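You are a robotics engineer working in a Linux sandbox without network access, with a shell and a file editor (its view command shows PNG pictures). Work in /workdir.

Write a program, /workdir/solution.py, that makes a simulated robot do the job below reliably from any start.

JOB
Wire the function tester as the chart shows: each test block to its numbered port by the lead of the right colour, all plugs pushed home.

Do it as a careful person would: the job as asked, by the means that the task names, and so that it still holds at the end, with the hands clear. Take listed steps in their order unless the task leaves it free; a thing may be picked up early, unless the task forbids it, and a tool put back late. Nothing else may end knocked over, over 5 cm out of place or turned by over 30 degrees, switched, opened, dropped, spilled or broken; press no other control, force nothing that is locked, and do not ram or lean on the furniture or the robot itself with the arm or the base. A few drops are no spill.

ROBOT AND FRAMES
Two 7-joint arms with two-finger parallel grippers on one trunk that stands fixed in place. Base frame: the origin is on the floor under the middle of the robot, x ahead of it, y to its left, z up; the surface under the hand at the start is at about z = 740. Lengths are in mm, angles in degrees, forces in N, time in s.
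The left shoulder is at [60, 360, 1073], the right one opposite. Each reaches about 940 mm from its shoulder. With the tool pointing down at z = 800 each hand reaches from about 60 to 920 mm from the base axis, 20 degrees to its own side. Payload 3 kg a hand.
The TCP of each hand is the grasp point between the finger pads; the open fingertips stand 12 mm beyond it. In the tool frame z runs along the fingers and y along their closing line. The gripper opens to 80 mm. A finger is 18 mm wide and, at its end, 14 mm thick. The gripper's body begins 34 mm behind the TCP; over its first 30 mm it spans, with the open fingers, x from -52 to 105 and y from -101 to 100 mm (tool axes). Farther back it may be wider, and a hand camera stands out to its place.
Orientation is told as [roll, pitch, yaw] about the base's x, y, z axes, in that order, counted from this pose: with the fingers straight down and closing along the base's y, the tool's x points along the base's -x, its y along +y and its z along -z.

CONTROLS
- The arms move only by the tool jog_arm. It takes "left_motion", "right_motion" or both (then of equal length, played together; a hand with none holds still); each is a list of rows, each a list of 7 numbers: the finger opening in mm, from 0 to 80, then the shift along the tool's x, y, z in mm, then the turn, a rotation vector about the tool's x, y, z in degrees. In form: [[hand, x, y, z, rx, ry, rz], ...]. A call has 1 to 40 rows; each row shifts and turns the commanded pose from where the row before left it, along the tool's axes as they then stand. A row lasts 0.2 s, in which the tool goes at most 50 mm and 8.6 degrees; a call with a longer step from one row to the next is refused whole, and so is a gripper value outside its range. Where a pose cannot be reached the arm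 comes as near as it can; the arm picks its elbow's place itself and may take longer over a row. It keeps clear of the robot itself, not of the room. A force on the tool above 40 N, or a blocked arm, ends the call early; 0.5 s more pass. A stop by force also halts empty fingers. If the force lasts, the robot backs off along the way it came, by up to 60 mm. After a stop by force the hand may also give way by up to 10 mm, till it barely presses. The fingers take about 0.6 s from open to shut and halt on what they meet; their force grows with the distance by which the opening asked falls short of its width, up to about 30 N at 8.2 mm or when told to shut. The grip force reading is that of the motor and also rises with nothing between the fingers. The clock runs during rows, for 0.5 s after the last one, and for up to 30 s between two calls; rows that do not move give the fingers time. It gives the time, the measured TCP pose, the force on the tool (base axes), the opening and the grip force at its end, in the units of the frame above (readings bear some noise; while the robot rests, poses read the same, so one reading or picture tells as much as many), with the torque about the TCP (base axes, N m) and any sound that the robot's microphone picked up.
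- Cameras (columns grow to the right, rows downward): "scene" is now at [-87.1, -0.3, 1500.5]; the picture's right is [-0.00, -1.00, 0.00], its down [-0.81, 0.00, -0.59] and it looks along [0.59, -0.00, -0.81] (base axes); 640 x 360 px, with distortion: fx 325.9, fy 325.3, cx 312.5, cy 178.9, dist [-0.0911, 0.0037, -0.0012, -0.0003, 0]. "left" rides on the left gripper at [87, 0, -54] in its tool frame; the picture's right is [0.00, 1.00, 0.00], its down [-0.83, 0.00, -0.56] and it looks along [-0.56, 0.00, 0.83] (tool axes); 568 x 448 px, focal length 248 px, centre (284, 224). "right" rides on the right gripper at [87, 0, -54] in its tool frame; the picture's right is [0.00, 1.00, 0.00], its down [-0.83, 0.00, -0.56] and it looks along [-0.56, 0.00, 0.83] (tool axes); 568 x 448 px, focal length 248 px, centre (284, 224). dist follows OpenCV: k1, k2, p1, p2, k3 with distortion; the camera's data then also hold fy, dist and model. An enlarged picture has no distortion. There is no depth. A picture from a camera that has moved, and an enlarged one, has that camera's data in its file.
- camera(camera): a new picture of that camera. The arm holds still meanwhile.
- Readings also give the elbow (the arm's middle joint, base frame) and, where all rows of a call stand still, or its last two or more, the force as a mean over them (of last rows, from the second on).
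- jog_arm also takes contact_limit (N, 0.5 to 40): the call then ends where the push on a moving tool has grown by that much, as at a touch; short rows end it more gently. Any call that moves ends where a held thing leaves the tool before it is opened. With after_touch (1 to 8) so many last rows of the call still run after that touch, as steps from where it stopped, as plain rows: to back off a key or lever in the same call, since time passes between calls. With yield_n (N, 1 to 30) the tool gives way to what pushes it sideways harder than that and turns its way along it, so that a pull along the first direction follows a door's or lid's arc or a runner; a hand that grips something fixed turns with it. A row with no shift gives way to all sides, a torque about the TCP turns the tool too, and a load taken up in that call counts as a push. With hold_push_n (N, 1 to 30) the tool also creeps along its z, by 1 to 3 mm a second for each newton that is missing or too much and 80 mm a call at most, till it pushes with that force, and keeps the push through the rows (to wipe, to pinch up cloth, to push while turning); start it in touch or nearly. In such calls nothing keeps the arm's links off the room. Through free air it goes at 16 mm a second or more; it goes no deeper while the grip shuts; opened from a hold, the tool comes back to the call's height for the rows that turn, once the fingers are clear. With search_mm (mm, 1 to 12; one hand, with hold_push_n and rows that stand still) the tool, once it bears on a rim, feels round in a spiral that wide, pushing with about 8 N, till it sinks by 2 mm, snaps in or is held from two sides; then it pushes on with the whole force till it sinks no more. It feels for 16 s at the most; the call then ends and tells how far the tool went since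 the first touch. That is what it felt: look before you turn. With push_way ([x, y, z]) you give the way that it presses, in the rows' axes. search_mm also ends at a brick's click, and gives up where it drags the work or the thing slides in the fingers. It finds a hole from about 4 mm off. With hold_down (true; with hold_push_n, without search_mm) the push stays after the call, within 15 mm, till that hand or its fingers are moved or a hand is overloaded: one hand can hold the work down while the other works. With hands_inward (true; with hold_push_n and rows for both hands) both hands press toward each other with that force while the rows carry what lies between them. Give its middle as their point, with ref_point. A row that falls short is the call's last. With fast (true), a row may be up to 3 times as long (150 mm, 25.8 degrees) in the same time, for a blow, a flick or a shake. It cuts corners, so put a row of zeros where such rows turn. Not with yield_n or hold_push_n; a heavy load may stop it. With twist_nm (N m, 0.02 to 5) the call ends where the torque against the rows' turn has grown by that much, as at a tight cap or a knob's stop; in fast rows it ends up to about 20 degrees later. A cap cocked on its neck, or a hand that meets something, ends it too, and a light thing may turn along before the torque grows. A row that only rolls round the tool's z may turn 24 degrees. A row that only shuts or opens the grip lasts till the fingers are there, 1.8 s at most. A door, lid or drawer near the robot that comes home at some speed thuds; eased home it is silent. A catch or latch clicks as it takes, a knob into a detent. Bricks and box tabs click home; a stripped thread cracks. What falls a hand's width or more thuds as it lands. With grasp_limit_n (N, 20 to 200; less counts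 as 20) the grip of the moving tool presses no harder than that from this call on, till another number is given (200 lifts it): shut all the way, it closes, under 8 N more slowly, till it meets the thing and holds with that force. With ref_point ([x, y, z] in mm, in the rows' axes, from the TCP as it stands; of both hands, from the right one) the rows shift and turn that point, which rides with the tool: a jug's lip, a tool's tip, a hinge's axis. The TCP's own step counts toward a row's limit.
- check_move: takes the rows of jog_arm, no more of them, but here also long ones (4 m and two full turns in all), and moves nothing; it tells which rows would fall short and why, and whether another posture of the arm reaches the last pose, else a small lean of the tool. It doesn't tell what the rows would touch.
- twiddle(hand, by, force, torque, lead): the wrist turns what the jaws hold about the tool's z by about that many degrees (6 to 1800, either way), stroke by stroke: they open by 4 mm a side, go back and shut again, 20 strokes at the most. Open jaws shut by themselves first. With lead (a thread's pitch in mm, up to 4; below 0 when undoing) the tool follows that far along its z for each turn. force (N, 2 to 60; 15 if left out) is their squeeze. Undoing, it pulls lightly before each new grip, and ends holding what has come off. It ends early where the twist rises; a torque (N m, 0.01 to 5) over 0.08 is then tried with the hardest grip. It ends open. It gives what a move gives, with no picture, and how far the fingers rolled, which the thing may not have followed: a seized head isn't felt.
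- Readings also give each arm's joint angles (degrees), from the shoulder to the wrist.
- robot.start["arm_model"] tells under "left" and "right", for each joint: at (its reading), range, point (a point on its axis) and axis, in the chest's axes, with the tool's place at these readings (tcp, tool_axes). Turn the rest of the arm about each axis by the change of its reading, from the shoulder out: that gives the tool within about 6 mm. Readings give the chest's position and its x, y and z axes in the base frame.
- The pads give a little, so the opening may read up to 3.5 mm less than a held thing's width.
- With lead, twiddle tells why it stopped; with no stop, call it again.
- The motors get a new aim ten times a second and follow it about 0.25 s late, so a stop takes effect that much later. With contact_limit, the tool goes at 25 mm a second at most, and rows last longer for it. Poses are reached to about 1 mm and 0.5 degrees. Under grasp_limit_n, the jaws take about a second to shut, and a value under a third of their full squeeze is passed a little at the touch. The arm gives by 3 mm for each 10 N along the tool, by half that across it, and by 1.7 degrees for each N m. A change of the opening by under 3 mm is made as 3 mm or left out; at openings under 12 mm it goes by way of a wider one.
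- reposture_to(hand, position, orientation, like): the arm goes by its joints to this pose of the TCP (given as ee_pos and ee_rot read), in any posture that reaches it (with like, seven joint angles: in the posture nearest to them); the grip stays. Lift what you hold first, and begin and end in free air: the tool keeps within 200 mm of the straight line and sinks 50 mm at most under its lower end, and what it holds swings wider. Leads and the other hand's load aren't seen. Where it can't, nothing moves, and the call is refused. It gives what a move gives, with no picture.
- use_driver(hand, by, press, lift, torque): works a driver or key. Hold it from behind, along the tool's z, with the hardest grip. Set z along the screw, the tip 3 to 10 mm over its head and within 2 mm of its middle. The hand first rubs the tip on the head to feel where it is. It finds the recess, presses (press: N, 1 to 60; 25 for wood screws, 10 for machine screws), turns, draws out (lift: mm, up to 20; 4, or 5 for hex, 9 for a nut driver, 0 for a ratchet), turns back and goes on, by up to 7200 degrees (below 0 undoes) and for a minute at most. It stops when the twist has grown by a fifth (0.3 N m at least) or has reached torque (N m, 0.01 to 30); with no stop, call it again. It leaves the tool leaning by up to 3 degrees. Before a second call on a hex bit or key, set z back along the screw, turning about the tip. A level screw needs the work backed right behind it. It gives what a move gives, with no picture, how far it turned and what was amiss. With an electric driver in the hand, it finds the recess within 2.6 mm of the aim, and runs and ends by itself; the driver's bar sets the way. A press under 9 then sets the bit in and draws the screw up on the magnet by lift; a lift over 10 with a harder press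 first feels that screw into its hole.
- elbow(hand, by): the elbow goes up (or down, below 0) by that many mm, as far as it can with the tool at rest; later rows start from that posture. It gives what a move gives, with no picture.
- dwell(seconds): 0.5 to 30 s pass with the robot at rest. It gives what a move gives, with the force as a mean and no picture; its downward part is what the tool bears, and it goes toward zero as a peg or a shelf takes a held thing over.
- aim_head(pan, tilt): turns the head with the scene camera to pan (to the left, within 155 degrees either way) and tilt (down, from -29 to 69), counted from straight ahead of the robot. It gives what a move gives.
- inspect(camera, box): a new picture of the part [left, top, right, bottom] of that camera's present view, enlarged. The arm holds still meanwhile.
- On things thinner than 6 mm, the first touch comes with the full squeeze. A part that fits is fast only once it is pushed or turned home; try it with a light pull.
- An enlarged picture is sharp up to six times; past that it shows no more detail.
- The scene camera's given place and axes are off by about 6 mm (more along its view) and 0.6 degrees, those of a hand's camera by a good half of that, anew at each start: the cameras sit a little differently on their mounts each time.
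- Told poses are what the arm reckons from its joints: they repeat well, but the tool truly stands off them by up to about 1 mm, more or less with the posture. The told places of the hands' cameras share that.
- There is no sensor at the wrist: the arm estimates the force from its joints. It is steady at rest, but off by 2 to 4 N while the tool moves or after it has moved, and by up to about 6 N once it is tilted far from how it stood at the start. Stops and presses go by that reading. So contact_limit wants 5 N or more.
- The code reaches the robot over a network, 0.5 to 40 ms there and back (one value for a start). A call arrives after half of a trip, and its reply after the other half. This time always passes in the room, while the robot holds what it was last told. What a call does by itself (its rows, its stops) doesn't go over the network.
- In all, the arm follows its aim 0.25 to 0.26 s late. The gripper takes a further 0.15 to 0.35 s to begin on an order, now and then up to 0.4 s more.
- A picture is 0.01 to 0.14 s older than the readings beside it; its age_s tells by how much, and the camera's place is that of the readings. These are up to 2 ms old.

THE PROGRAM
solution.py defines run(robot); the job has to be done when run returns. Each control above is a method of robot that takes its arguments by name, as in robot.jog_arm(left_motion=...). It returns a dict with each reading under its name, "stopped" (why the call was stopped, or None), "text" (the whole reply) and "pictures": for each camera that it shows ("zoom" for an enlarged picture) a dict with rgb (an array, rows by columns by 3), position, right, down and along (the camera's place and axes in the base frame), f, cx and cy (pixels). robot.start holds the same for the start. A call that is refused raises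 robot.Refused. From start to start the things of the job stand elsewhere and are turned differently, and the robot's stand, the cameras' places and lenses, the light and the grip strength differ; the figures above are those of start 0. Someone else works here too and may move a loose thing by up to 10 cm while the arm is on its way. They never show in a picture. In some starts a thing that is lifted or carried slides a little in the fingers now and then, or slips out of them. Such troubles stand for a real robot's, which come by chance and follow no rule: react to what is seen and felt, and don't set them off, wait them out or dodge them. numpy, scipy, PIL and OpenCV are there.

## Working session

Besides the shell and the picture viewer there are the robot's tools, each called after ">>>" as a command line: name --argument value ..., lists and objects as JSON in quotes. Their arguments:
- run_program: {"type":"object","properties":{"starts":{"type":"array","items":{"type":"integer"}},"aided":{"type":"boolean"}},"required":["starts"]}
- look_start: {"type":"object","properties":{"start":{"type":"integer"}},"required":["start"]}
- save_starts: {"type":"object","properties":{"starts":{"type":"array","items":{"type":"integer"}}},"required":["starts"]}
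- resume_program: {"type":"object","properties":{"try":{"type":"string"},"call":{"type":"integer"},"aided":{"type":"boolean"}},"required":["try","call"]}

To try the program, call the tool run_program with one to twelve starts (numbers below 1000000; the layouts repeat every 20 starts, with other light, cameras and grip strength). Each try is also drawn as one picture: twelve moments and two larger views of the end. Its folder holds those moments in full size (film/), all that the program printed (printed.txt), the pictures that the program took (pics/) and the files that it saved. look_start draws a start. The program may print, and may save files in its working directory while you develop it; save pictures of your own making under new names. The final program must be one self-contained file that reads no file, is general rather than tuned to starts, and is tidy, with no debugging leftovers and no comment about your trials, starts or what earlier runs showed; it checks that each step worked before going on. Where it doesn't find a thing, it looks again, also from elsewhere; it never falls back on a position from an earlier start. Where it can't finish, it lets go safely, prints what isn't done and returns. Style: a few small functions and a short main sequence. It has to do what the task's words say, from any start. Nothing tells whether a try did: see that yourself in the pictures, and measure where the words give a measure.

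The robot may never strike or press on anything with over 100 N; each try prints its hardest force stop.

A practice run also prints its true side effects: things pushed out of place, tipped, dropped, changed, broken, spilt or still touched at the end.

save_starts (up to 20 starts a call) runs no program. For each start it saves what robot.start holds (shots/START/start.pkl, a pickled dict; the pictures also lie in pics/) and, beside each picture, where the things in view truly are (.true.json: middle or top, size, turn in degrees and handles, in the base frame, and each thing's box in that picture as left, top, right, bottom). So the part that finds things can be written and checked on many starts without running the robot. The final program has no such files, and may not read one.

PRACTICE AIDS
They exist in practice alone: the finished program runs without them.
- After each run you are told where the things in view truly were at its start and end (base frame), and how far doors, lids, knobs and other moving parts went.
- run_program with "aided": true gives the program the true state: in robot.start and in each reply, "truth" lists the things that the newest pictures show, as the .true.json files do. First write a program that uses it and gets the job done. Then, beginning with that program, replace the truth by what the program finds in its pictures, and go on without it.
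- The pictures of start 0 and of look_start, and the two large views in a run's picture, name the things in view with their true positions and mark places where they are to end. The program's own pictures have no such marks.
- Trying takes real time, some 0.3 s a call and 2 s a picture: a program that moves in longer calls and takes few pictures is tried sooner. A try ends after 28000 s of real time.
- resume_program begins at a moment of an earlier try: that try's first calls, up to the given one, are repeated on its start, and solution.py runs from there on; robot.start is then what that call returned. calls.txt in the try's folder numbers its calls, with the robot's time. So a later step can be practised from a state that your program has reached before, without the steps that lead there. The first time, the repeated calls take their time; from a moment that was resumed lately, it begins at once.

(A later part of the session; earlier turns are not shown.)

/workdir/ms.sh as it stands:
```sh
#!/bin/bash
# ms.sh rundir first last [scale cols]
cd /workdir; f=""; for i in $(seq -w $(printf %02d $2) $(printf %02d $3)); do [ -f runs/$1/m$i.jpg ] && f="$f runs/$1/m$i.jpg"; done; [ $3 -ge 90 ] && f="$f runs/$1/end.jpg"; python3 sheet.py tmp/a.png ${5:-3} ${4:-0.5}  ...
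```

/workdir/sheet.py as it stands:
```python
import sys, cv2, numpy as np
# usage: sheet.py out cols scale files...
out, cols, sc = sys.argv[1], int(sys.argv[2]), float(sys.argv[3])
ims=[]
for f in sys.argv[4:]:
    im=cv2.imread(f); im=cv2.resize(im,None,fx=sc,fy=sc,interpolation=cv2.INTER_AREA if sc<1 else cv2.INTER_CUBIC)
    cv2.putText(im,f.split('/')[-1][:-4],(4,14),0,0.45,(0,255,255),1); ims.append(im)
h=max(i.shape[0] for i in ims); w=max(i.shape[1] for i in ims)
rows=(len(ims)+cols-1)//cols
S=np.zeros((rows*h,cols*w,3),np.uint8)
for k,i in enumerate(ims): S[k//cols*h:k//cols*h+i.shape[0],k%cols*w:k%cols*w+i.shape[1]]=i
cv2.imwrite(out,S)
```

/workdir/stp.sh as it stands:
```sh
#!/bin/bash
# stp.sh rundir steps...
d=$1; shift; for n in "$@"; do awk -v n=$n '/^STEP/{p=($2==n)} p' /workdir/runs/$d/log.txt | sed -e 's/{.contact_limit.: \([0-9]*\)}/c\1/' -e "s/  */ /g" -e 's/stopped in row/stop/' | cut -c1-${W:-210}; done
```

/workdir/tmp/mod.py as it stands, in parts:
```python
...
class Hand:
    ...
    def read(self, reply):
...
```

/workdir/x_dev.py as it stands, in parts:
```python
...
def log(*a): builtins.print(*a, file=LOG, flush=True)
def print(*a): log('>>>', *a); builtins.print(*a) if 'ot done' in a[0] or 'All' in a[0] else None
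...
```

```bash
cd /workdir && grep -E "^STEP|unreach" runs/023_start609/log.txt | sed -E 's/(left|right) hand would fall short://' | cut -c1-260; ./ms.sh 023_start609 6 17 0.62 2
```

```text
STEP 1 lay_out yellow - right cost 210 open 59 [468.9  96.4  14.3] -165 -9 -> [383.4 101.3  16. ] -90 L 375 gap 54 1.9s
  unreach left [412. 212. 753.]-10 [412. 212. 830.]-10 [338. 401. 830.]-60 [338. 401. 756.]-60  row 11, 12 (row 11: the arm would meet the robot's body; short by 17.0 mm and 4.0 degrees; another posture of the arm reaches the last pose)
STEP 2 lay_out yellow - left cost 61 open 14 [411.7 212.5  13. ] 170 0 -> [337.9 401.2  16. ] 120 L 375 gap 112 2.1s
STEP 3 lay_out red - left cost 62 open 43 [431.6 211.7  13. ] 143 0 -> [335.6 266.3  16. ] 90 L 555 gap 92 2.3s
  unreach right [341. 328. 755.]92 [341. 328. 940.]92 [ 408.   48. 1320.]-0 [ 423.  574. 1320.]-0 [433. 114. 830.]-0 [506. 114. 788.]-0  row 19, 20, 21, 22, 23, 24, 25, 26, 27 (row 19: the arm is stretched; short by 25.0 mm and 0.0 degrees; another posture of 
  unreach left [341. 328. 755.]92 [341. 328. 940.]92 [ 408.   48. 1320.]-0 [ 414.   -2. 1320.]-0 [434. 454. 830.]-0 [507. 454. 788.]-0  row 17 (row 17: joint 3, 7 at its end (1 is at the shoulder); short by 9.0 mm and 1.0 degrees; another posture of the arm re
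  unreach right [341. 328. 755.]92 [341. 328. 940.]92 [ 408.   48. 1320.]-0 [ 414.   -2. 1320.]-0 [434. 454. 830.]-0 [507. 454. 788.]-0  row 23, 24 (row 23: the arm is stretched; short by 100.0 mm and 3.0 degrees; no clear posture reaches the last pose from he
STEP 4 plug_in red 4 left cost 206 open 28 [341.2 327.7  15.4] 92 15.0 -> [506.4 114.1  48. ] 0 L 555 gap 183 6.2s
STEP 5 plug_in red 0 left cost 122 open 28 [348.5 513.   15.4] 62 15.0 -> [506.9 454.7  48. ] 0 L 555 gap 175 0.6s
STEP 6 plug_in blue 1 left cost 142 open 28 [ 302.5 -301.8   15.4] -88 15.0 -> [506.8 359.8  48. ] 0 L 555 gap 220 0.6s
  unreach left [507. 360. 788.]-0 [374. 360. 940.]-0 [ 400.  222. 1320.]-0 [ 422.  -98. 1320.]-0 [434. 360. 830.]-0 [507. 360. 788.]-0  row 10 (row 10: the arm would meet the robot's body; short by 11.0 mm and 0.0 degrees; another posture of the arm reaches th
  unreach left [507. 360. 788.]-0 [374. 360. 940.]-0 [ 400.  222. 1320.]-0 [ 423.  486. 1320.]-0 [433.  25. 830.]-0 [506.  25. 788.]-0  row 10 (row 10: the arm would meet the robot's body; short by 11.0 mm and 0.0 degrees; another posture of the arm reaches th
  unreach right [507. 360. 788.]-0 [374. 360. 940.]-0 [ 400.  222. 1320.]-0 [ 423.  486. 1320.]-0 [433.  25. 830.]-0 [506.  25. 788.]-0  row 7, 8, 9, 14, 15, 16, 17, 18, 19, 20, 21 (row 7: the arm is stretched; short by 19.0 mm and 3.0 degrees; another posture
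  unreach right [507. 360. 788.]-0 [374. 360. 940.]-0 [ 400.  222. 1320.]-0 [ 422.  -98. 1320.]-0 [434. 360. 830.]-0 [507. 360. 788.]-0  row 7, 8, 9, 22 (row 7: the arm is stretched; short by 19.0 mm and 3.0 degrees; no clear posture reaches the last pose from
  unreach right [368. 155. 760.]-69 [368. 155. 940.]-69 [ 354.  319. 1140.]-0 [ 415.  414. 1140.]-0 [433. 160. 830.]-0 [506. 160. 788.]-0  row 11, 12, 13 (row 11: the arm would meet the other arm; short by 37.0 mm and 10.0 degrees; another posture of the arm r
  unreach right [368. 155. 760.]-69 [368. 155. 940.]-69 [ 354.  319. 1140.]-0 [ 366.   54. 1140.]-0 [434. 265. 830.]-0 [507. 265. 788.]-0  row 11 (row 11: the arm would meet the other arm; short by 37.0 mm and 10.0 degrees; another posture of the arm reaches t
  unreach right [344. 410. 753.]-31 [344. 410. 830.]-31 [374. 576. 830.]-81 [374. 576. 756.]-81  row 7, 8, 9, 10, 11, 12 (row 7: the arm is stretched; short by 15.0 mm and 2.0 degrees; no clear posture reaches the last pose from here)
STEP 7 lay_out yellow - left cost 131 open 14 [343.7 410.   13. ] 149 0 -> [374.2 576.5  16. ] 99 L 375 gap 180 10.9s
  unreach left [507. 360. 788.]-0 [374. 360. 940.]-0 [ 400.  222. 1320.]-0 [ 422. -106. 1320.]-0 [434. 360. 830.]-0 [507. 360. 788.]-0  row 10 (row 10: the arm would meet the robot's body; short by 9.0 mm and 0.0 degrees; another posture of the arm reaches the
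  unreach left [507. 360. 788.]-0 [374. 360. 940.]-0 [ 400.  222. 1320.]-0 [ 423.  486. 1320.]-0 [433.  25. 830.]-0 [506.  25. 788.]-0  row 10 (row 10: the arm would meet the robot's body; short by 9.0 mm and 0.0 degrees; another posture of the arm reaches the
  unreach right [507. 360. 788.]-0 [374. 360. 940.]-0 [ 400.  222. 1320.]-0 [ 423.  486. 1320.]-0 [433.  25. 830.]-0 [506.  25. 788.]-0  row 7, 8, 9, 14, 15, 16, 17, 18, 19, 20, 21 (row 7: the arm is stretched; short by 19.0 mm and 3.0 degrees; another posture
  unreach right [507. 360. 788.]-0 [374. 360. 940.]-0 [ 400.  222. 1320.]-0 [ 422. -106. 1320.]-0 [434. 360. 830.]-0 [507. 360. 788.]-0  row 7, 8, 9, 22 (row 7: the arm is stretched; short by 19.0 mm and 3.0 degrees; no clear posture reaches the last pose from
  unreach right [368. 155. 760.]-69 [368. 155. 940.]-69 [ 354.  319. 1140.]-0 [ 415.  414. 1140.]-0 [433. 160. 830.]-0 [506. 160. 788.]-0  row 11, 12, 13 (row 11: the arm would meet the other arm; short by 37.0 mm and 10.0 degrees; another posture of the arm r
  unreach right [368. 155. 760.]-69 [368. 155. 940.]-69 [ 354.  319. 1140.]-0 [ 366.   62. 1140.]-0 [434. 265. 830.]-0 [507. 265. 788.]-0  row 11 (row 11: the arm would meet the other arm; short by 37.0 mm and 10.0 degrees; another posture of the arm reaches t
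  unreach right [309. 401. 753.]52 [309. 401. 830.]52 [360. 490. 850.]90 [360. 450. 756.]90  row 11, 12, 13 (row 11: the arm is stretched; short by 45.0 mm and 16.0 degrees; no clear posture reaches the last pose from here)
  unreach right [309. 401. 753.]-128 [309. 401. 830.]-128 [360. 490. 850.]-90 [360. 450. 756.]-90  row 10, 11, 12 (row 10: the arm is stretched; short by 46.0 mm and 16.0 degrees; no clear posture reaches the last pose from here)
STEP 8 lay_out yellow - right cost 175 open 14 [304.1 285.8  13. ] -77 0 -> [383.3  35.3  16. ] -90 L 375 gap 220 12.7s
STEP 9 plug_in blue 6 right cost 100 open 28 [376.9 -95.7  15.4] -89 15.0 -> [506.3  25.4  48. ] 0 L 555 gap 146 0.7s
STEP 10 plug_in white 7 right cost 169 open 20 [372.8 283.   19.9] 77 15.0 -> [506.2 -19.8  48. ] 0 L 535 gap 151 0.8s
STEP 11 plug_in white 9 right cost 138 open 28 [ 367.4 -337.2   15.4] -73 15.0 -> [ 505.9 -260.    48. ] 0 L 535 gap 155 0.4s
  unreach right [332. 149. 760.]-112 [332. 149. 940.]-112 [ 402.  307. 1145.]-0 [ 406.    6. 1145.]-0 [434. 265. 830.]-0 [507. 265. 788.]-0  row 12 (row 12: the arm would meet the other arm; short by 22.0 mm and 9.0 degrees; another posture of the arm reaches 
  unreach right [332. 149. 760.]-112 [332. 149. 940.]-112 [ 402.  307. 1145.]-0 [ 423.  430. 1145.]-0 [433. 160. 830.]-0 [506. 160. 788.]-0  row 12, 13, 14 (row 12: the arm would meet the other arm; short by 22.0 mm and 9.0 degrees; another posture of the arm 
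STEP 12 lay_out yellow - left cost 79 open 14 [424.6 387.5  14.3] 6 9 -> [321.3 380.   16. ] 56 L 380 gap 99 4.3s
STEP 13 plug_in yellow 2 right cost 135 open 20 [331.7 147.6  19.9] -113 15.0 -> [506.6 264.7  48. ] 0 L 380 gap 192 0.4s
STEP 14 plug_in yellow 3 left cost 89 open 20 [355.4  82.5  19.9] 103 15.0 -> [506.5 160.1  48. ] 0 L 380 gap 168 0.3s
STEP 15 lay_out yellow - left cost 46 open 14 [402.5  84.3  14.3] 40 9 -> [327.6 115.3  16. ] 90 L 380 gap 121 0.4s
STEP 16 plug_in yellow 3 right cost 140 open 20 [349.2 291.4  19.9] 23 15.0 -> [506.5 160.1  48. ] 0 L 380 gap 174 0.3s
STEP 17 plug_in green 5 right cost 173 open 28 [ 319.  -231.7   15.4] -97 15.0 -> [506.4  70.2  48. ] 0 L 440 gap 204 0.3s
STEP 18 plug_in green 8 right cost 124 open 20 [ 347.4 -202.    19.9] -52 15.0 -> [ 506.  -144.9   48. ] 0 L 440 gap 176 0.3s
```

View /workdir/tmp/a.png

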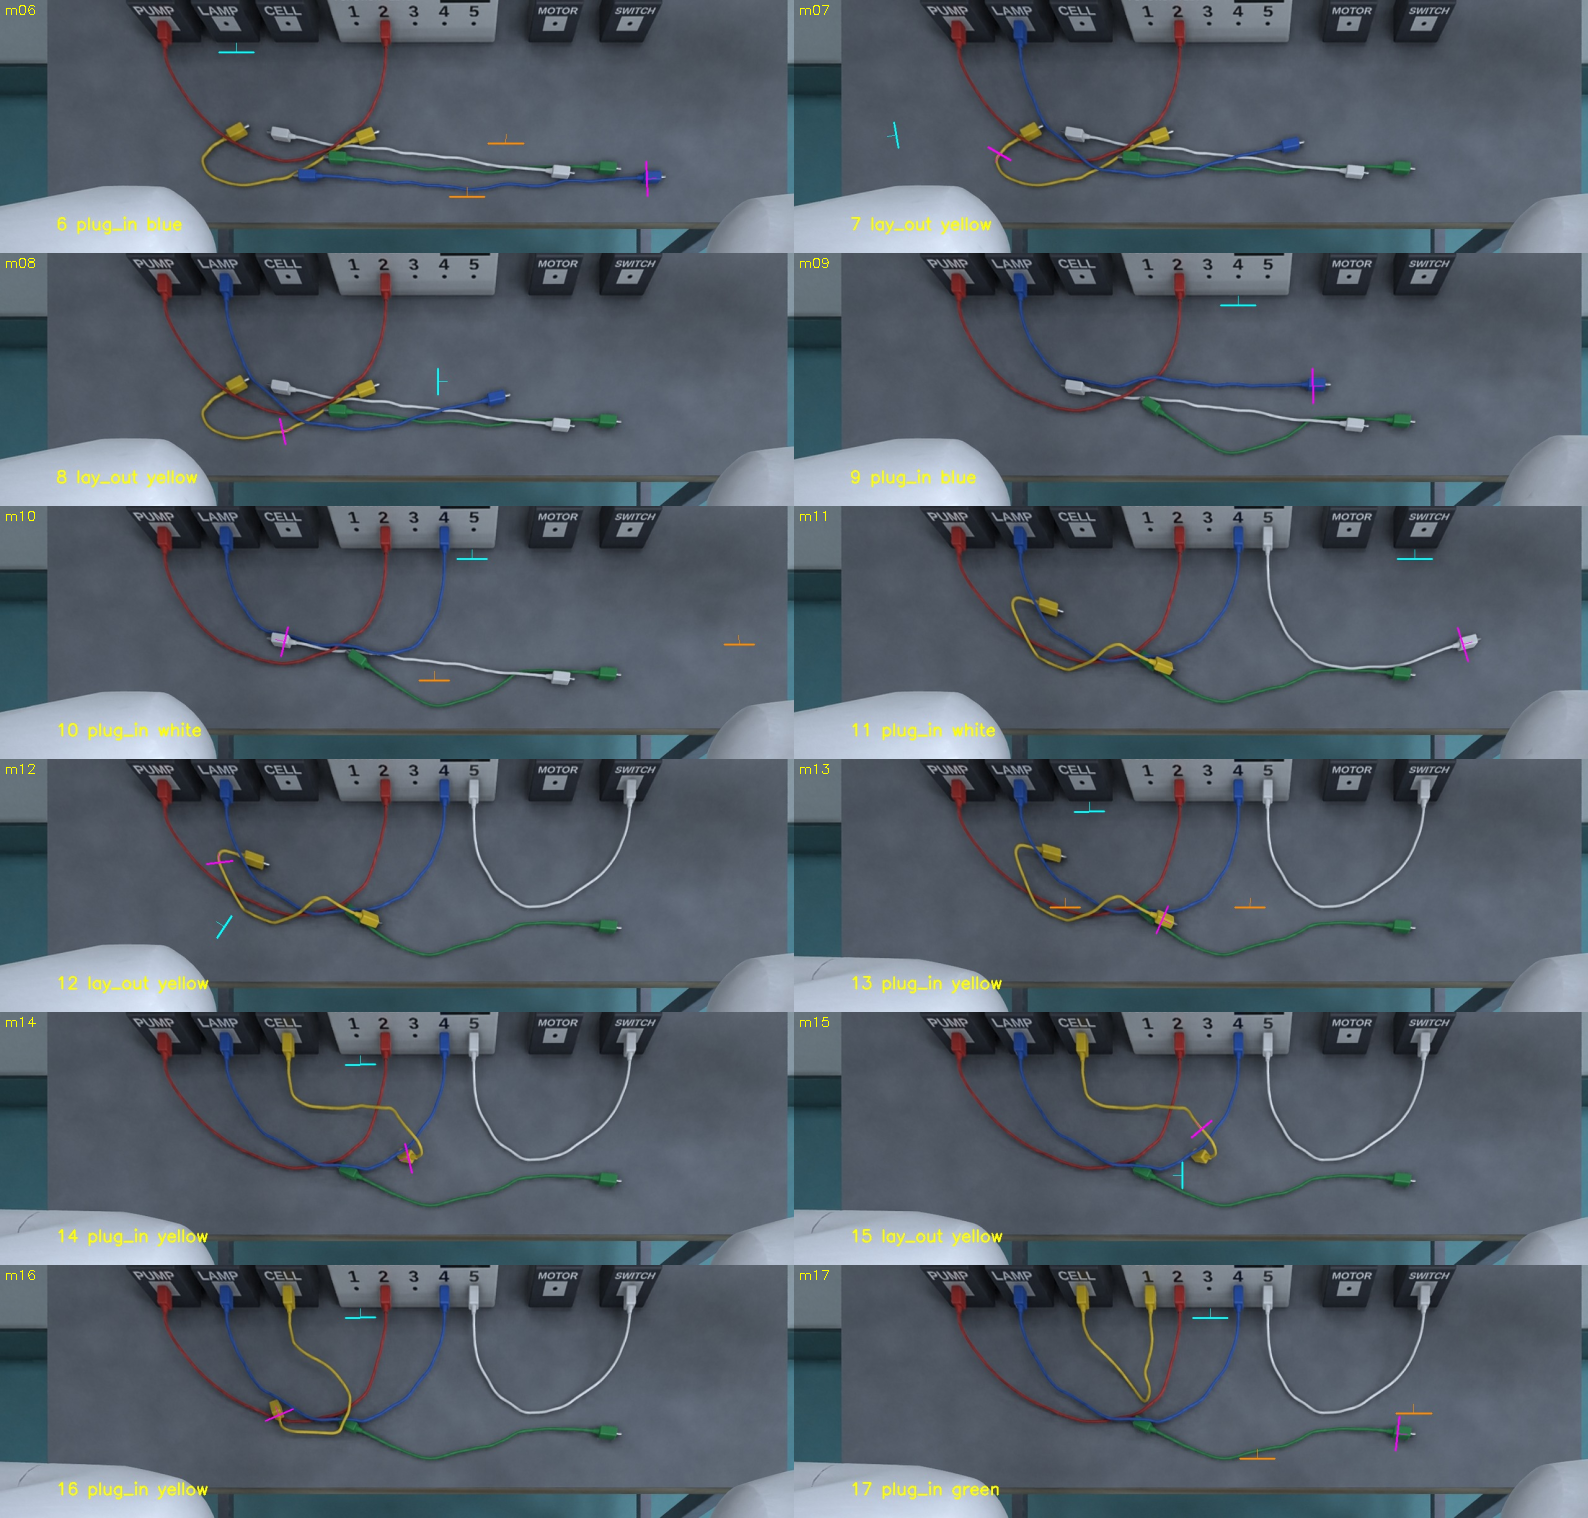

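```bash
cd /workdir && W=190 ./stp.sh 023_start609 7 8 9 10 | grep -v unreach; ls runs/023_start609/pics | wc -l; ls runs/023_start609/film; grep -n "" runs/023_start609/calls.txt | sed -n '200,330p' | cut -c1-90 | grep -v check_move
```

```text
STEP 7 lay_out yellow - left cost 131 open 14 [343.7 410. 13. ] 149 0 -> [374.2 576.5 16. ] 99 L 375 gap 180 10.9s
 436s l 8 [343.2 410.3 89.6] 149 0 w 13.5 F [-1.1 0.1 1.8] [ 36 -10 -58 173 -36 14 -16] 
 438s l 1 c7 [343.7 409.5 70.7] 149 0 w 13.5 F [-0.8 -0.7 0.8] [ 62 -3 -81 173 -27 7 -22] 
 438s l 1 c7 [343.7 409.5 70.7] 149 0 w 13.5 F [-0.8 -0.4 0.8] [ 62 -3 -81 173 -27 7 -22] 
>>> Trying otherwise: the left hand is held back.
 440s l 3 [343.7 409.5 70.7] 149 0 w 27.5 F [-0.8 -0.5 0.8] [ 62 -3 -81 173 -27 7 -22] 
 441s l 2 [343.8 409.2 95.3] 150 0 w 27.5 F [ 0.2 -0.1 0.9] [ 45 -16 -71 172 -50 20 -6] 
 442s l 3 [343.6 409.4 95.3] 150 0 w 80.0 F [ 0.4 -0.3 0.6] [ 45 -17 -71 172 -50 20 -6] 
 444s l 3 [343.3 409.3 150.5] 149 0 w 80.0 F [-0.5 -0.6 1. ] [ 32 -36 -57 172 -50 40 -7] 
 446s l 7 [380.6 539.9 319.9] 180 0 w 80.0 F [-0.1 0. 0.4] [ 23 -46 -47 148 -34 70 0] 
 empty [2, 3, 5, 6, 7, 8, 9] GAPS {0: 15.9, 1: 15.8, 4: 15.4}
STEP 8 lay_out yellow - right cost 175 open 14 [304.1 285.8 13. ] -77 0 -> [383.3 35.3 16. ] -90 L 375 gap 220 12.7s
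 454s r 18 [318.3 136.2 181.8] -96 0 w 14.1 F [0.6 0. 0.3] [ 44 14 18 124 -7 42 -17] 
 455s r 6 [305.4 286.7 91.1] -77 0 w 14.1 F [-1.5 -0.8 0.4] [ 55 43 16 92 -16 46 -24] 
 457s r 1 c7 [303. 284.6 64.9] -77 0 w 14.1 F [ 0.3 -2.2 0.2] [ 55 46 16 92 -16 43 -24] 
 459s r 1 c7 [303.8 286. 26.2] -76 0 w 14.1 F [ 0.7 -0.6 -0.1] [ 56 50 15 90 -17 41 -24] 
 460s r 1 c7 [302.6 285.5 26.1] -76 0 w 14.1 F [ 1. -0.6 0.1] [ 56 50 15 90 -17 40 -24] 
 462s r 9 c7 [303.7 285.4 12.5] -76 0 w 14.1 F [-0.5 -1.8 -0.4] [ 56 52 14 89 -18 40 -23] 
 463s r 3 [303.8 285.4 12.4] -76 0 w 2.1 F [-0.4 -1.8 -0.4] [ 56 52 14 89 -18 40 -23] 
 467s r 2 c7 [304.2 286.1 90.3] -77 0 w 2.0 F [-1.2 -2.1 -1.6] [ 54 43 17 92 -16 46 -24] 
 482s r 9 c7 [381.7 -54.3 149.3] -90 0 w 2.0 F [-0.4 0.2 -0.3] [ 27 1 15 148 -1 29 -45] 
 489s r 5 c7 [383.3 35. 16.2] -90 0 w 2.0 F [-1.1 -0.3 1.2] [ 40 30 8 132 -13 18 -29] stop 5 (right hand): changed by as much as was ask 
 490s r 3 [383.2 34.9 16.1] -90 0 w 28.1 F [-1.2 -0.6 0.9] [ 40 30 8 132 -13 18 -29] 
 491s r 2 [384.1 34.8 41.5] -90 0 w 28.1 F [-0.1 -0.3 0.3] [ 38 26 10 133 -12 21 -29] 
 493s r 3 [384.1 34.7 41.5] -90 0 w 80.0 F [-0.2 -0.5 0.3] [ 38 26 10 133 -12 21 -29] 
 495s r 6 [383.6 34.8 149.8] -90 0 w 80.0 F [-0.2 -1. -0.7] [ 34 10 15 135 -5 34 -35] 
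 498s r 16 [ 379.2 -540.8 318.6] -180 0 w 80.0 F [ 0.1 -2.4 0.6] [-13 -32 -15 151 -9 61 -21] 
 empty [2, 3, 5, 6, 7, 8, 9] GAPS {0: 15.9, 1: 15.8, 4: 15.4}
STEP 9 plug_in blue 6 right cost 100 open 28 [376.9 -95.7 15.4] -89 15.0 -> [506.3 25.4 48. ] 0 L 555 gap 146 0.7s
 504s r 14 [375.5 -95.3 89. ] -89 15 w 28.2 F [-0.9 -1.9 -0.2] [ 26 10 15 146 -24 35 -27] 
 505s r 1 c7 [377.5 -96.6 64.9] -89 15 w 28.2 F [-0.3 -3.9 1.6] [ 26 15 13 145 -28 33 -24] 
 507s r 1 c7 [376. -95.1 28.3] -89 15 w 28.2 F [ 0.7 -2.4 -0.9] [ 28 21 11 143 -33 29 -20] 
 509s r 9 c7 [377.6 -95.2 15.5] -89 15 w 28.2 F [-0.7 -2.5 0. ] [ 29 23 9 142 -35 28 -18] 
 511s r 3 [377.6 -95.2 15.4] -89 15 w 14.3 F [-0.7 -1.7 0.1] [ 29 23 9 142 -35 28 -18] HELD b 3.8 -0.6 -7.4 t90
 514s r 2 c7 [376.1 -95.8 89.7] -89 15 w 14.2 F [ 0.5 -2.6 -0.8] [ 25 10 15 146 -24 36 -27] HELD b 3.2 -0.2 -7.7 t90
 520s r 12 c7 [434. 24.8 90.9] -1 15 w 14.2 F [-0.8 -1. 0.1] [ 22 22 21 132 -52 22 -90] HELD b 3.0 0.2 -7.9 t90
 FIT b 3.8 -8.7 t90.0 roll 0
 523s r 2 c7 [484.3 25.8 47.8] 0 15 w 14.2 F [-1.1 -1.6 -0.5] [ 22 32 16 123 -56 21 -91] HELD b 2.7 0.2 -6.8 t90
 527s r 20 c23 [505. 24.9 47.2] 0 15 w 14.2 F [-1.4 -1.3 -1.3] [ 21 34 17 120 -54 23 -95] stop 17 (right hand): changed by as much as was as heard: snap HELD b 3.0 0.1 -7.2 t90
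 529s r 3 [505. 25.9 48.2] 0 15 w 28.2 F [-0.5 -2.2 -0.4] [ 21 34 17 120 -54 22 -94] 
 530s r 2 [505.8 25.2 72.8] 0 15 w 28.2 F [-0.3 -1.4 0.3] [ 19 31 19 122 -51 24 -97] 
 532s r 3 [505.7 26.2 73.2] 0 15 w 79.5 F [ 0.2 -0.9 0.6] [ 19 31 19 121 -51 24 -97] 
 533s r 4 [505.6 25.2 149.8] 0 15 w 79.6 F [-0.8 -2.3 -0.6] [ 13 21 27 124 -40 30 -107] 
 537s r 18 [ 413.8 -391.7 276.9] -133 4 w 79.5 F [-0.3 -2. -1.2] [-11 -29 7 155 0 56 -52] 
 539s r 6 [ 381.5 -539.4 321.5] -180 0 w 79.5 F [-0.7 -0.8 -0.8] [-30 -31 0 150 0 60 -29] 
 empty [2, 3, 5, 7, 8, 9] GAPS {0: 15.9, 1: 15.8, 4: 15.4, 6: 15.3}
STEP 10 plug_in white 7 right cost 169 open 20 [372.8 283. 19.9] 77 15.0 -> [506.2 -19.8 48. ] 0 L 535 gap 151 0.8s
 546s r 18 [377.7 -90.2 227.3] -39 8 w 20.2 F [ 0.3 -2.4 0.5] [ 48 -13 -5 151 -14 42 -87] 
 550s r 17 [375.8 284.8 91.7] 77 15 w 20.2 F [-0.3 -1.2 2.2] [ 49 43 15 98 -13 25 -186] 
 552s r 1 c7 [372.3 283.3 64.9] 80 15 w 20.4 F [ 0.9 -1.5 0.3] [ 48 46 15 97 -15 23 -188] 
 553s r 1 c7 [371.3 282.9 32.2] 80 15 w 20.4 F [-0.9 -2. 1.1] [ 50 50 13 96 -14 21 -188] 
 554s r 1 c7 [371.7 283.9 33.5] 80 15 w 20.4 F [-0.2 -1.2 0.8] [ 50 50 14 96 -14 21 -189] 
 557s r 10 c7 [371.9 283.7 19.2] 80 15 w 20.4 F [ 0.3 -1.3 0.8] [ 50 51 13 95 -15 20 -188] 
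 558s r 3 [371.6 283.8 20.7] 80 15 w 14.0 F [-0.2 -1.2 1.9] [ 50 51 13 95 -15 20 -188] HELD w 4.2 0.4 -12.7 t91
 566s r 5 c7 [373. 282.2 199.2] 78 15 w 14.0 F [ 0.1 -2. -0.5] [ 46 32 19 99 -10 35 -188] HELD w 3.7 0.8 -12.2 t91
 584s r 11 c7 [364.3 41.1 560.4] 0 35 w 14.0 F [ 0.7 -0.6 -1.7] [ 42 -21 16 114 -25 68 -115] HELD w 7.7 -0.0 -10.4 t111
 604s r 13 c7 [ 423.9 -450.2 559.9] 0 35 w 14.0 F [ 0.8 1.1 -0.2] [ 34 -64 -29 138 -36 66 -163] HELD w 8.1 0.3 -10.9 t111
 630s r 16 c7 [431.3 -21.3 88.1] 0 15 w 13.9 F [-0.6 -2.4 0.3] [ 48 17 -8 141 -37 12 -103] HELD w 3.7 0.3 -13.1 t95
 FIT w 5.6 -12.5 t93.1 roll 0
 633s r 2 c7 [482.3 -20.2 52.1] 0 12 w 13.9 F [-0.2 -2.1 1.2] [ 38 27 -1 132 -29 12 -114] HELD w 2.7 0.2 -13.1 t92
 637s r 20 c23 [505.3 -20.2 52.8] 0 12 w 13.9 F [-2.8 -2.7 0.3] [ 36 28 -1 128 -26 14 -118] stop 17 (right hand): changed by as much as was as heard: snap HELD w 2.7 0.2 -13.8 t92
 638s r 3 [506.5 -20.3 52.8] 0 12 w 27.9 F [-0.7 -2.9 -0.4] [ 37 28 -1 128 -26 14 -118] 
 639s r 2 [506.2 -20.1 77.2] 0 12 w 27.9 F [ 1.2 -1.3 -0.2] [ 35 25 0 129 -25 16 -119] 
 641s r 3 [505.8 -20.3 77. ] 0 12 w 79.9 F [ 0.6 -0.3 0.5] [ 35 25 0 130 -25 16 -119] 
 642s r 4 [506.1 -19.8 150. ] 0 12 w 79.9 F [-0.6 -0.6 0.7] [ 31 15 5 131 -20 24 -125] 
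 646s r 18 [ 411.6 -404.1 276.4] -133 3 w 79.9 F [-0.7 -0.2 1.1] [ 5 -30 -12 155 -9 56 -45] 
 648s r 6 [ 378.5 -539.6 322.2] -180 0 w 79.9 F [0. 0.1 1. ] [-12 -33 -16 151 -10 61 -20] 
 empty [2, 3, 5, 8, 9] GAPS {0: 15.9, 1: 15.8, 4: 15.4, 6: 15.3, 7: 15.2}
344
00_0s.png
01_60s.png
02_168s.png
03_328s.png
04_500s.png
05_630s.png
06_767s.png
07_850s.png
08_897s.png
09_983s.png
10_1136s.png
11_1186s.png
200:200 419.4 s jog_arm
201:201 420.4 s jog_arm
202:202 422.1 s jog_arm
203:203 423.4 s jog_arm
204:204 427.5 s jog_arm
205:205 429.2 s jog_arm
206:206 432.0 s reposture_to
207:207 433.0 s aim_head
208:208 433.0 s camera
209:209 433.0 s inspect
210:210 433.0 s inspect
211:211 433.1 s inspect
212:212 433.3 s camera
228:228 436.4 s jog_arm
229:229 436.4 s camera
230:230 437.7 s jog_arm
231:231 438.4 s jog_arm
232:232 439.7 s jog_arm
233:233 440.6 s jog_arm
234:234 442.5 s jog_arm
235:235 443.6 s jog_arm
236:236 445.6 s jog_arm
237:237 447.2 s reposture_to
238:238 448.2 s aim_head
239:239 448.2 s camera
240:240 448.3 s inspect
241:241 448.3 s inspect
242:242 448.3 s inspect
243:243 448.6 s camera
261:261 453.6 s jog_arm
262:262 455.3 s jog_arm
263:263 455.3 s camera
264:264 456.9 s jog_arm
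265:265 458.9 s jog_arm
266:266 459.6 s jog_arm
267:267 461.9 s jog_arm
268:268 463.4 s jog_arm
269:269 467.0 s jog_arm
270:270 481.7 s jog_arm
271:271 489.0 s jog_arm
272:272 490.5 s jog_arm
273:273 491.4 s jog_arm
274:274 493.1 s jog_arm
275:275 494.8 s jog_arm
276:276 498.5 s jog_arm
277:277 499.5 s aim_head
278:278 499.5 s camera
279:279 499.5 s inspect
280:280 499.6 s inspect
281:281 499.6 s inspect
282:282 499.9 s camera
284:284 503.5 s jog_arm
285:285 503.5 s camera
286:286 505.0 s jog_arm
287:287 507.0 s jog_arm
288:288 509.3 s jog_arm
289:289 510.8 s jog_arm
290:290 514.3 s jog_arm
291:291 520.2 s jog_arm
292:292 520.2 s camera
293:293 520.2 s inspect
295:295 523.4 s jog_arm
296:296 527.3 s jog_arm
297:297 528.8 s jog_arm
298:298 529.7 s jog_arm
299:299 531.6 s jog_arm
300:300 532.9 s jog_arm
301:301 537.0 s jog_arm
302:302 538.8 s jog_arm
303:303 540.2 s reposture_to
304:304 541.2 s aim_head
305:305 541.2 s camera
306:306 541.3 s inspect
307:307 541.3 s inspect
308:308 541.3 s inspect
309:309 541.6 s camera
311:311 546.0 s jog_arm
312:312 550.0 s jog_arm
313:313 550.0 s camera
314:314 551.6 s jog_arm
315:315 553.4 s jog_arm
316:316 554.1 s jog_arm
317:317 556.6 s jog_arm
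318:318 558.1 s jog_arm
319:319 565.7 s jog_arm
320:320 583.6 s jog_arm
321:321 603.9 s jog_arm
322:322 629.8 s jog_arm
323:323 629.8 s camera
324:324 629.8 s inspect
326:326 633.0 s jog_arm
327:327 636.9 s jog_arm
328:328 638.2 s jog_arm
329:329 639.1 s jog_arm
330:330 641.0 s jog_arm
```

```bash
cd /workdir && ls runs/023_start609/pics | sed -n '120,200p' | grep png | tr '\n' ' '; python3 sheet.py tmp/a.png 2 1.0 runs/023_start609/film/04_500s.png runs/023_start609/film/05_630s.png
```

```text
208_zoom.png 209_zoom.png 210_zoom.png 211_scene.png 215_left.png 227_left.png 228_zoom.png 241_scene.png 242_zoom.png 243_zoom.png 244_zoom.png 245_scene.png 262_left.png 272_scene.png 273_zoom.png 274_zoom.png 275_zoom.png 276_scene.png 296_right.png 312_scene.png 313_zoom.png 314_zoom.png 315_zoom.png 316_scene.png 319_right.png 326_right.png 327_zoom.png 340_scene.png 341_zoom.png 342_zoom.png 343_zoom.png 344_scene.png 348_right.png 360_right.png 361_zoom.png 372_scene.png 373_zoom.png 374_zoom.png 375_zoom.png 376_scene.png 379_right.png 
```

View /workdir/tmp/a.png

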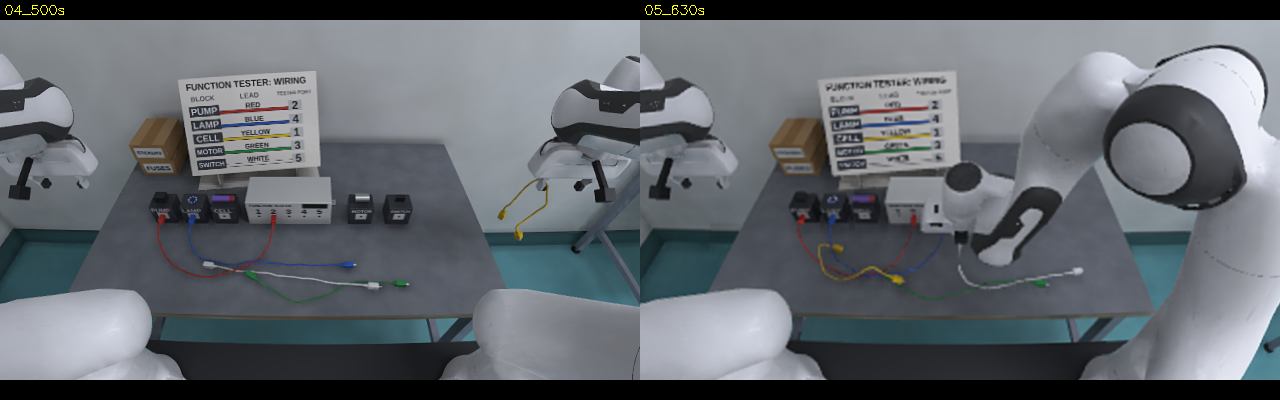

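```bash
cd /workdir && python3 - <<'E'
import cv2,numpy as np,glob
d='runs/023_start609/'
print([f[-14:] for f in sorted(glob.glob(d+'pics/*.png')) if 255<int(f.split('/')[-1].split('_')[0])<330])
a=cv2.imread(d+'film/04_500s.png'); a=cv2.resize(a[120:240,480:640],None,fx=3.733,fy=3.733,interpolation=cv2.INTER_CUBIC)[:448]
ims=[a]+[cv2.imread(d+'pics/'+n) for n in ('296_right.png','319_right.png','326_right.png','348_right.png','360_right.png')]
ims=[cv2.resize(i,(568,448)) for i in ims]
cv2.imwrite('tmp/a.png',np.vstack([np.hstack(ims[:3]),np.hstack(ims[3:])]))
E
```

```text
['s/262_left.png', '/272_scene.png', 's/273_zoom.png', 's/274_zoom.png', 's/275_zoom.png', '/276_scene.png', '/296_right.png', '/312_scene.png', 's/313_zoom.png', 's/314_zoom.png', 's/315_zoom.png', '/316_scene.png', '/319_right.png', '/326_right.png', 's/327_zoom.png']
```

View /workdir/tmp/a.png

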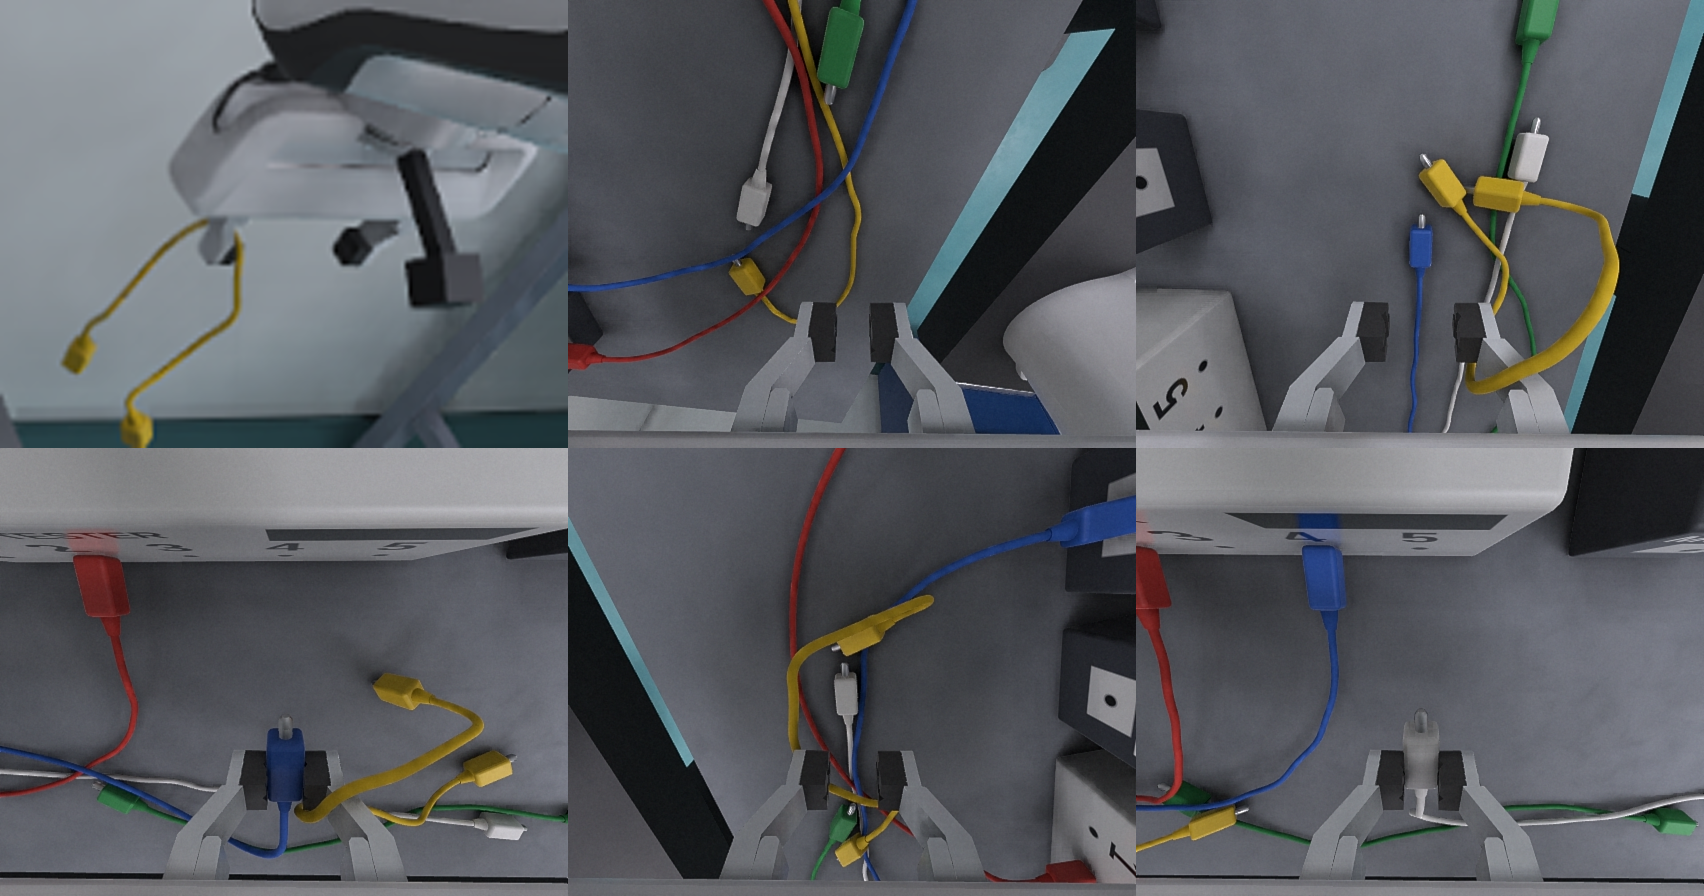

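```bash
cd /workdir && cat > t_pin.py <<'E'
import re,sys,glob
for f in sorted(glob.glob('runs/%s_start*/log.txt'%sys.argv[1])):
    out=[]
    for s in open(f).read().split('\nSTEP ')[1:]:
        h=s.split('\n')[0].split()
        if h[1]!='lay_out': continue
        z=[float(m.group(1)) for l in s.split('\n')[1:] if (m:=re.search(r"'contact_limit': 7\} \[ *\S+ +\S+ +(\S+) *\] .* w +[0-4]\.\d ",l))]
        out.append(f"{h[0]}{h[2][0]}:{(max(z)-30)/0.8:.0f}/{h[-2]}" if z else h[0]+':-')
    print(f[5:17],*out)
E
python3 t_pin.py 023; python3 t_pin.py 022
```

```text
023_start600 2y:179/55 3r:75/58
023_start602 1y:90/66 4r:75/114 6:- 8r:75/91
023_start603 2y:75/79 3r:75/86 13:- 14:-
023_start604 1w:75/66 2y:75/88 3r:75/70
023_start605 2y:75/59 5r:76/142 6r:75/160 7r:75/128 8r:76/178 11r:75/222 12r:75/214 13r:75/176 14r:108/109 18w:99/82
023_start607 1y:109/75 7w:76/199
023_start609 1y:160/54 2y:74/112 3r:75/92 7:- 8y:149/220 12:- 15:-
023_start611 1y:159/72 2r:76/100 14y:75/202 17b:76/108
023_start612 1y:150/53
023_start615 4r:75/94 5y:76/85
023_start616 1w:75/86 4y:76/87 5r:75/86
023_start619 5r:75/81 6y:75/92
022_start402 1y:90/66 4r:76/114 5r:75/107
022_start404 1w:75/66 2r:76/68 3y:76/88
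022_start415 4r:76/98 5y:76/87 10y:75/136 14:- 15b:99/262
022_start500 4y:76/64 5r:76/90 10:- 13w:90/206 15w:75/180 18w:75/225 19:- 20:- 21:- 22w:233/200 25w:198/203 31:- 36:- 37:- 38b:149/226 39w:169/205
```

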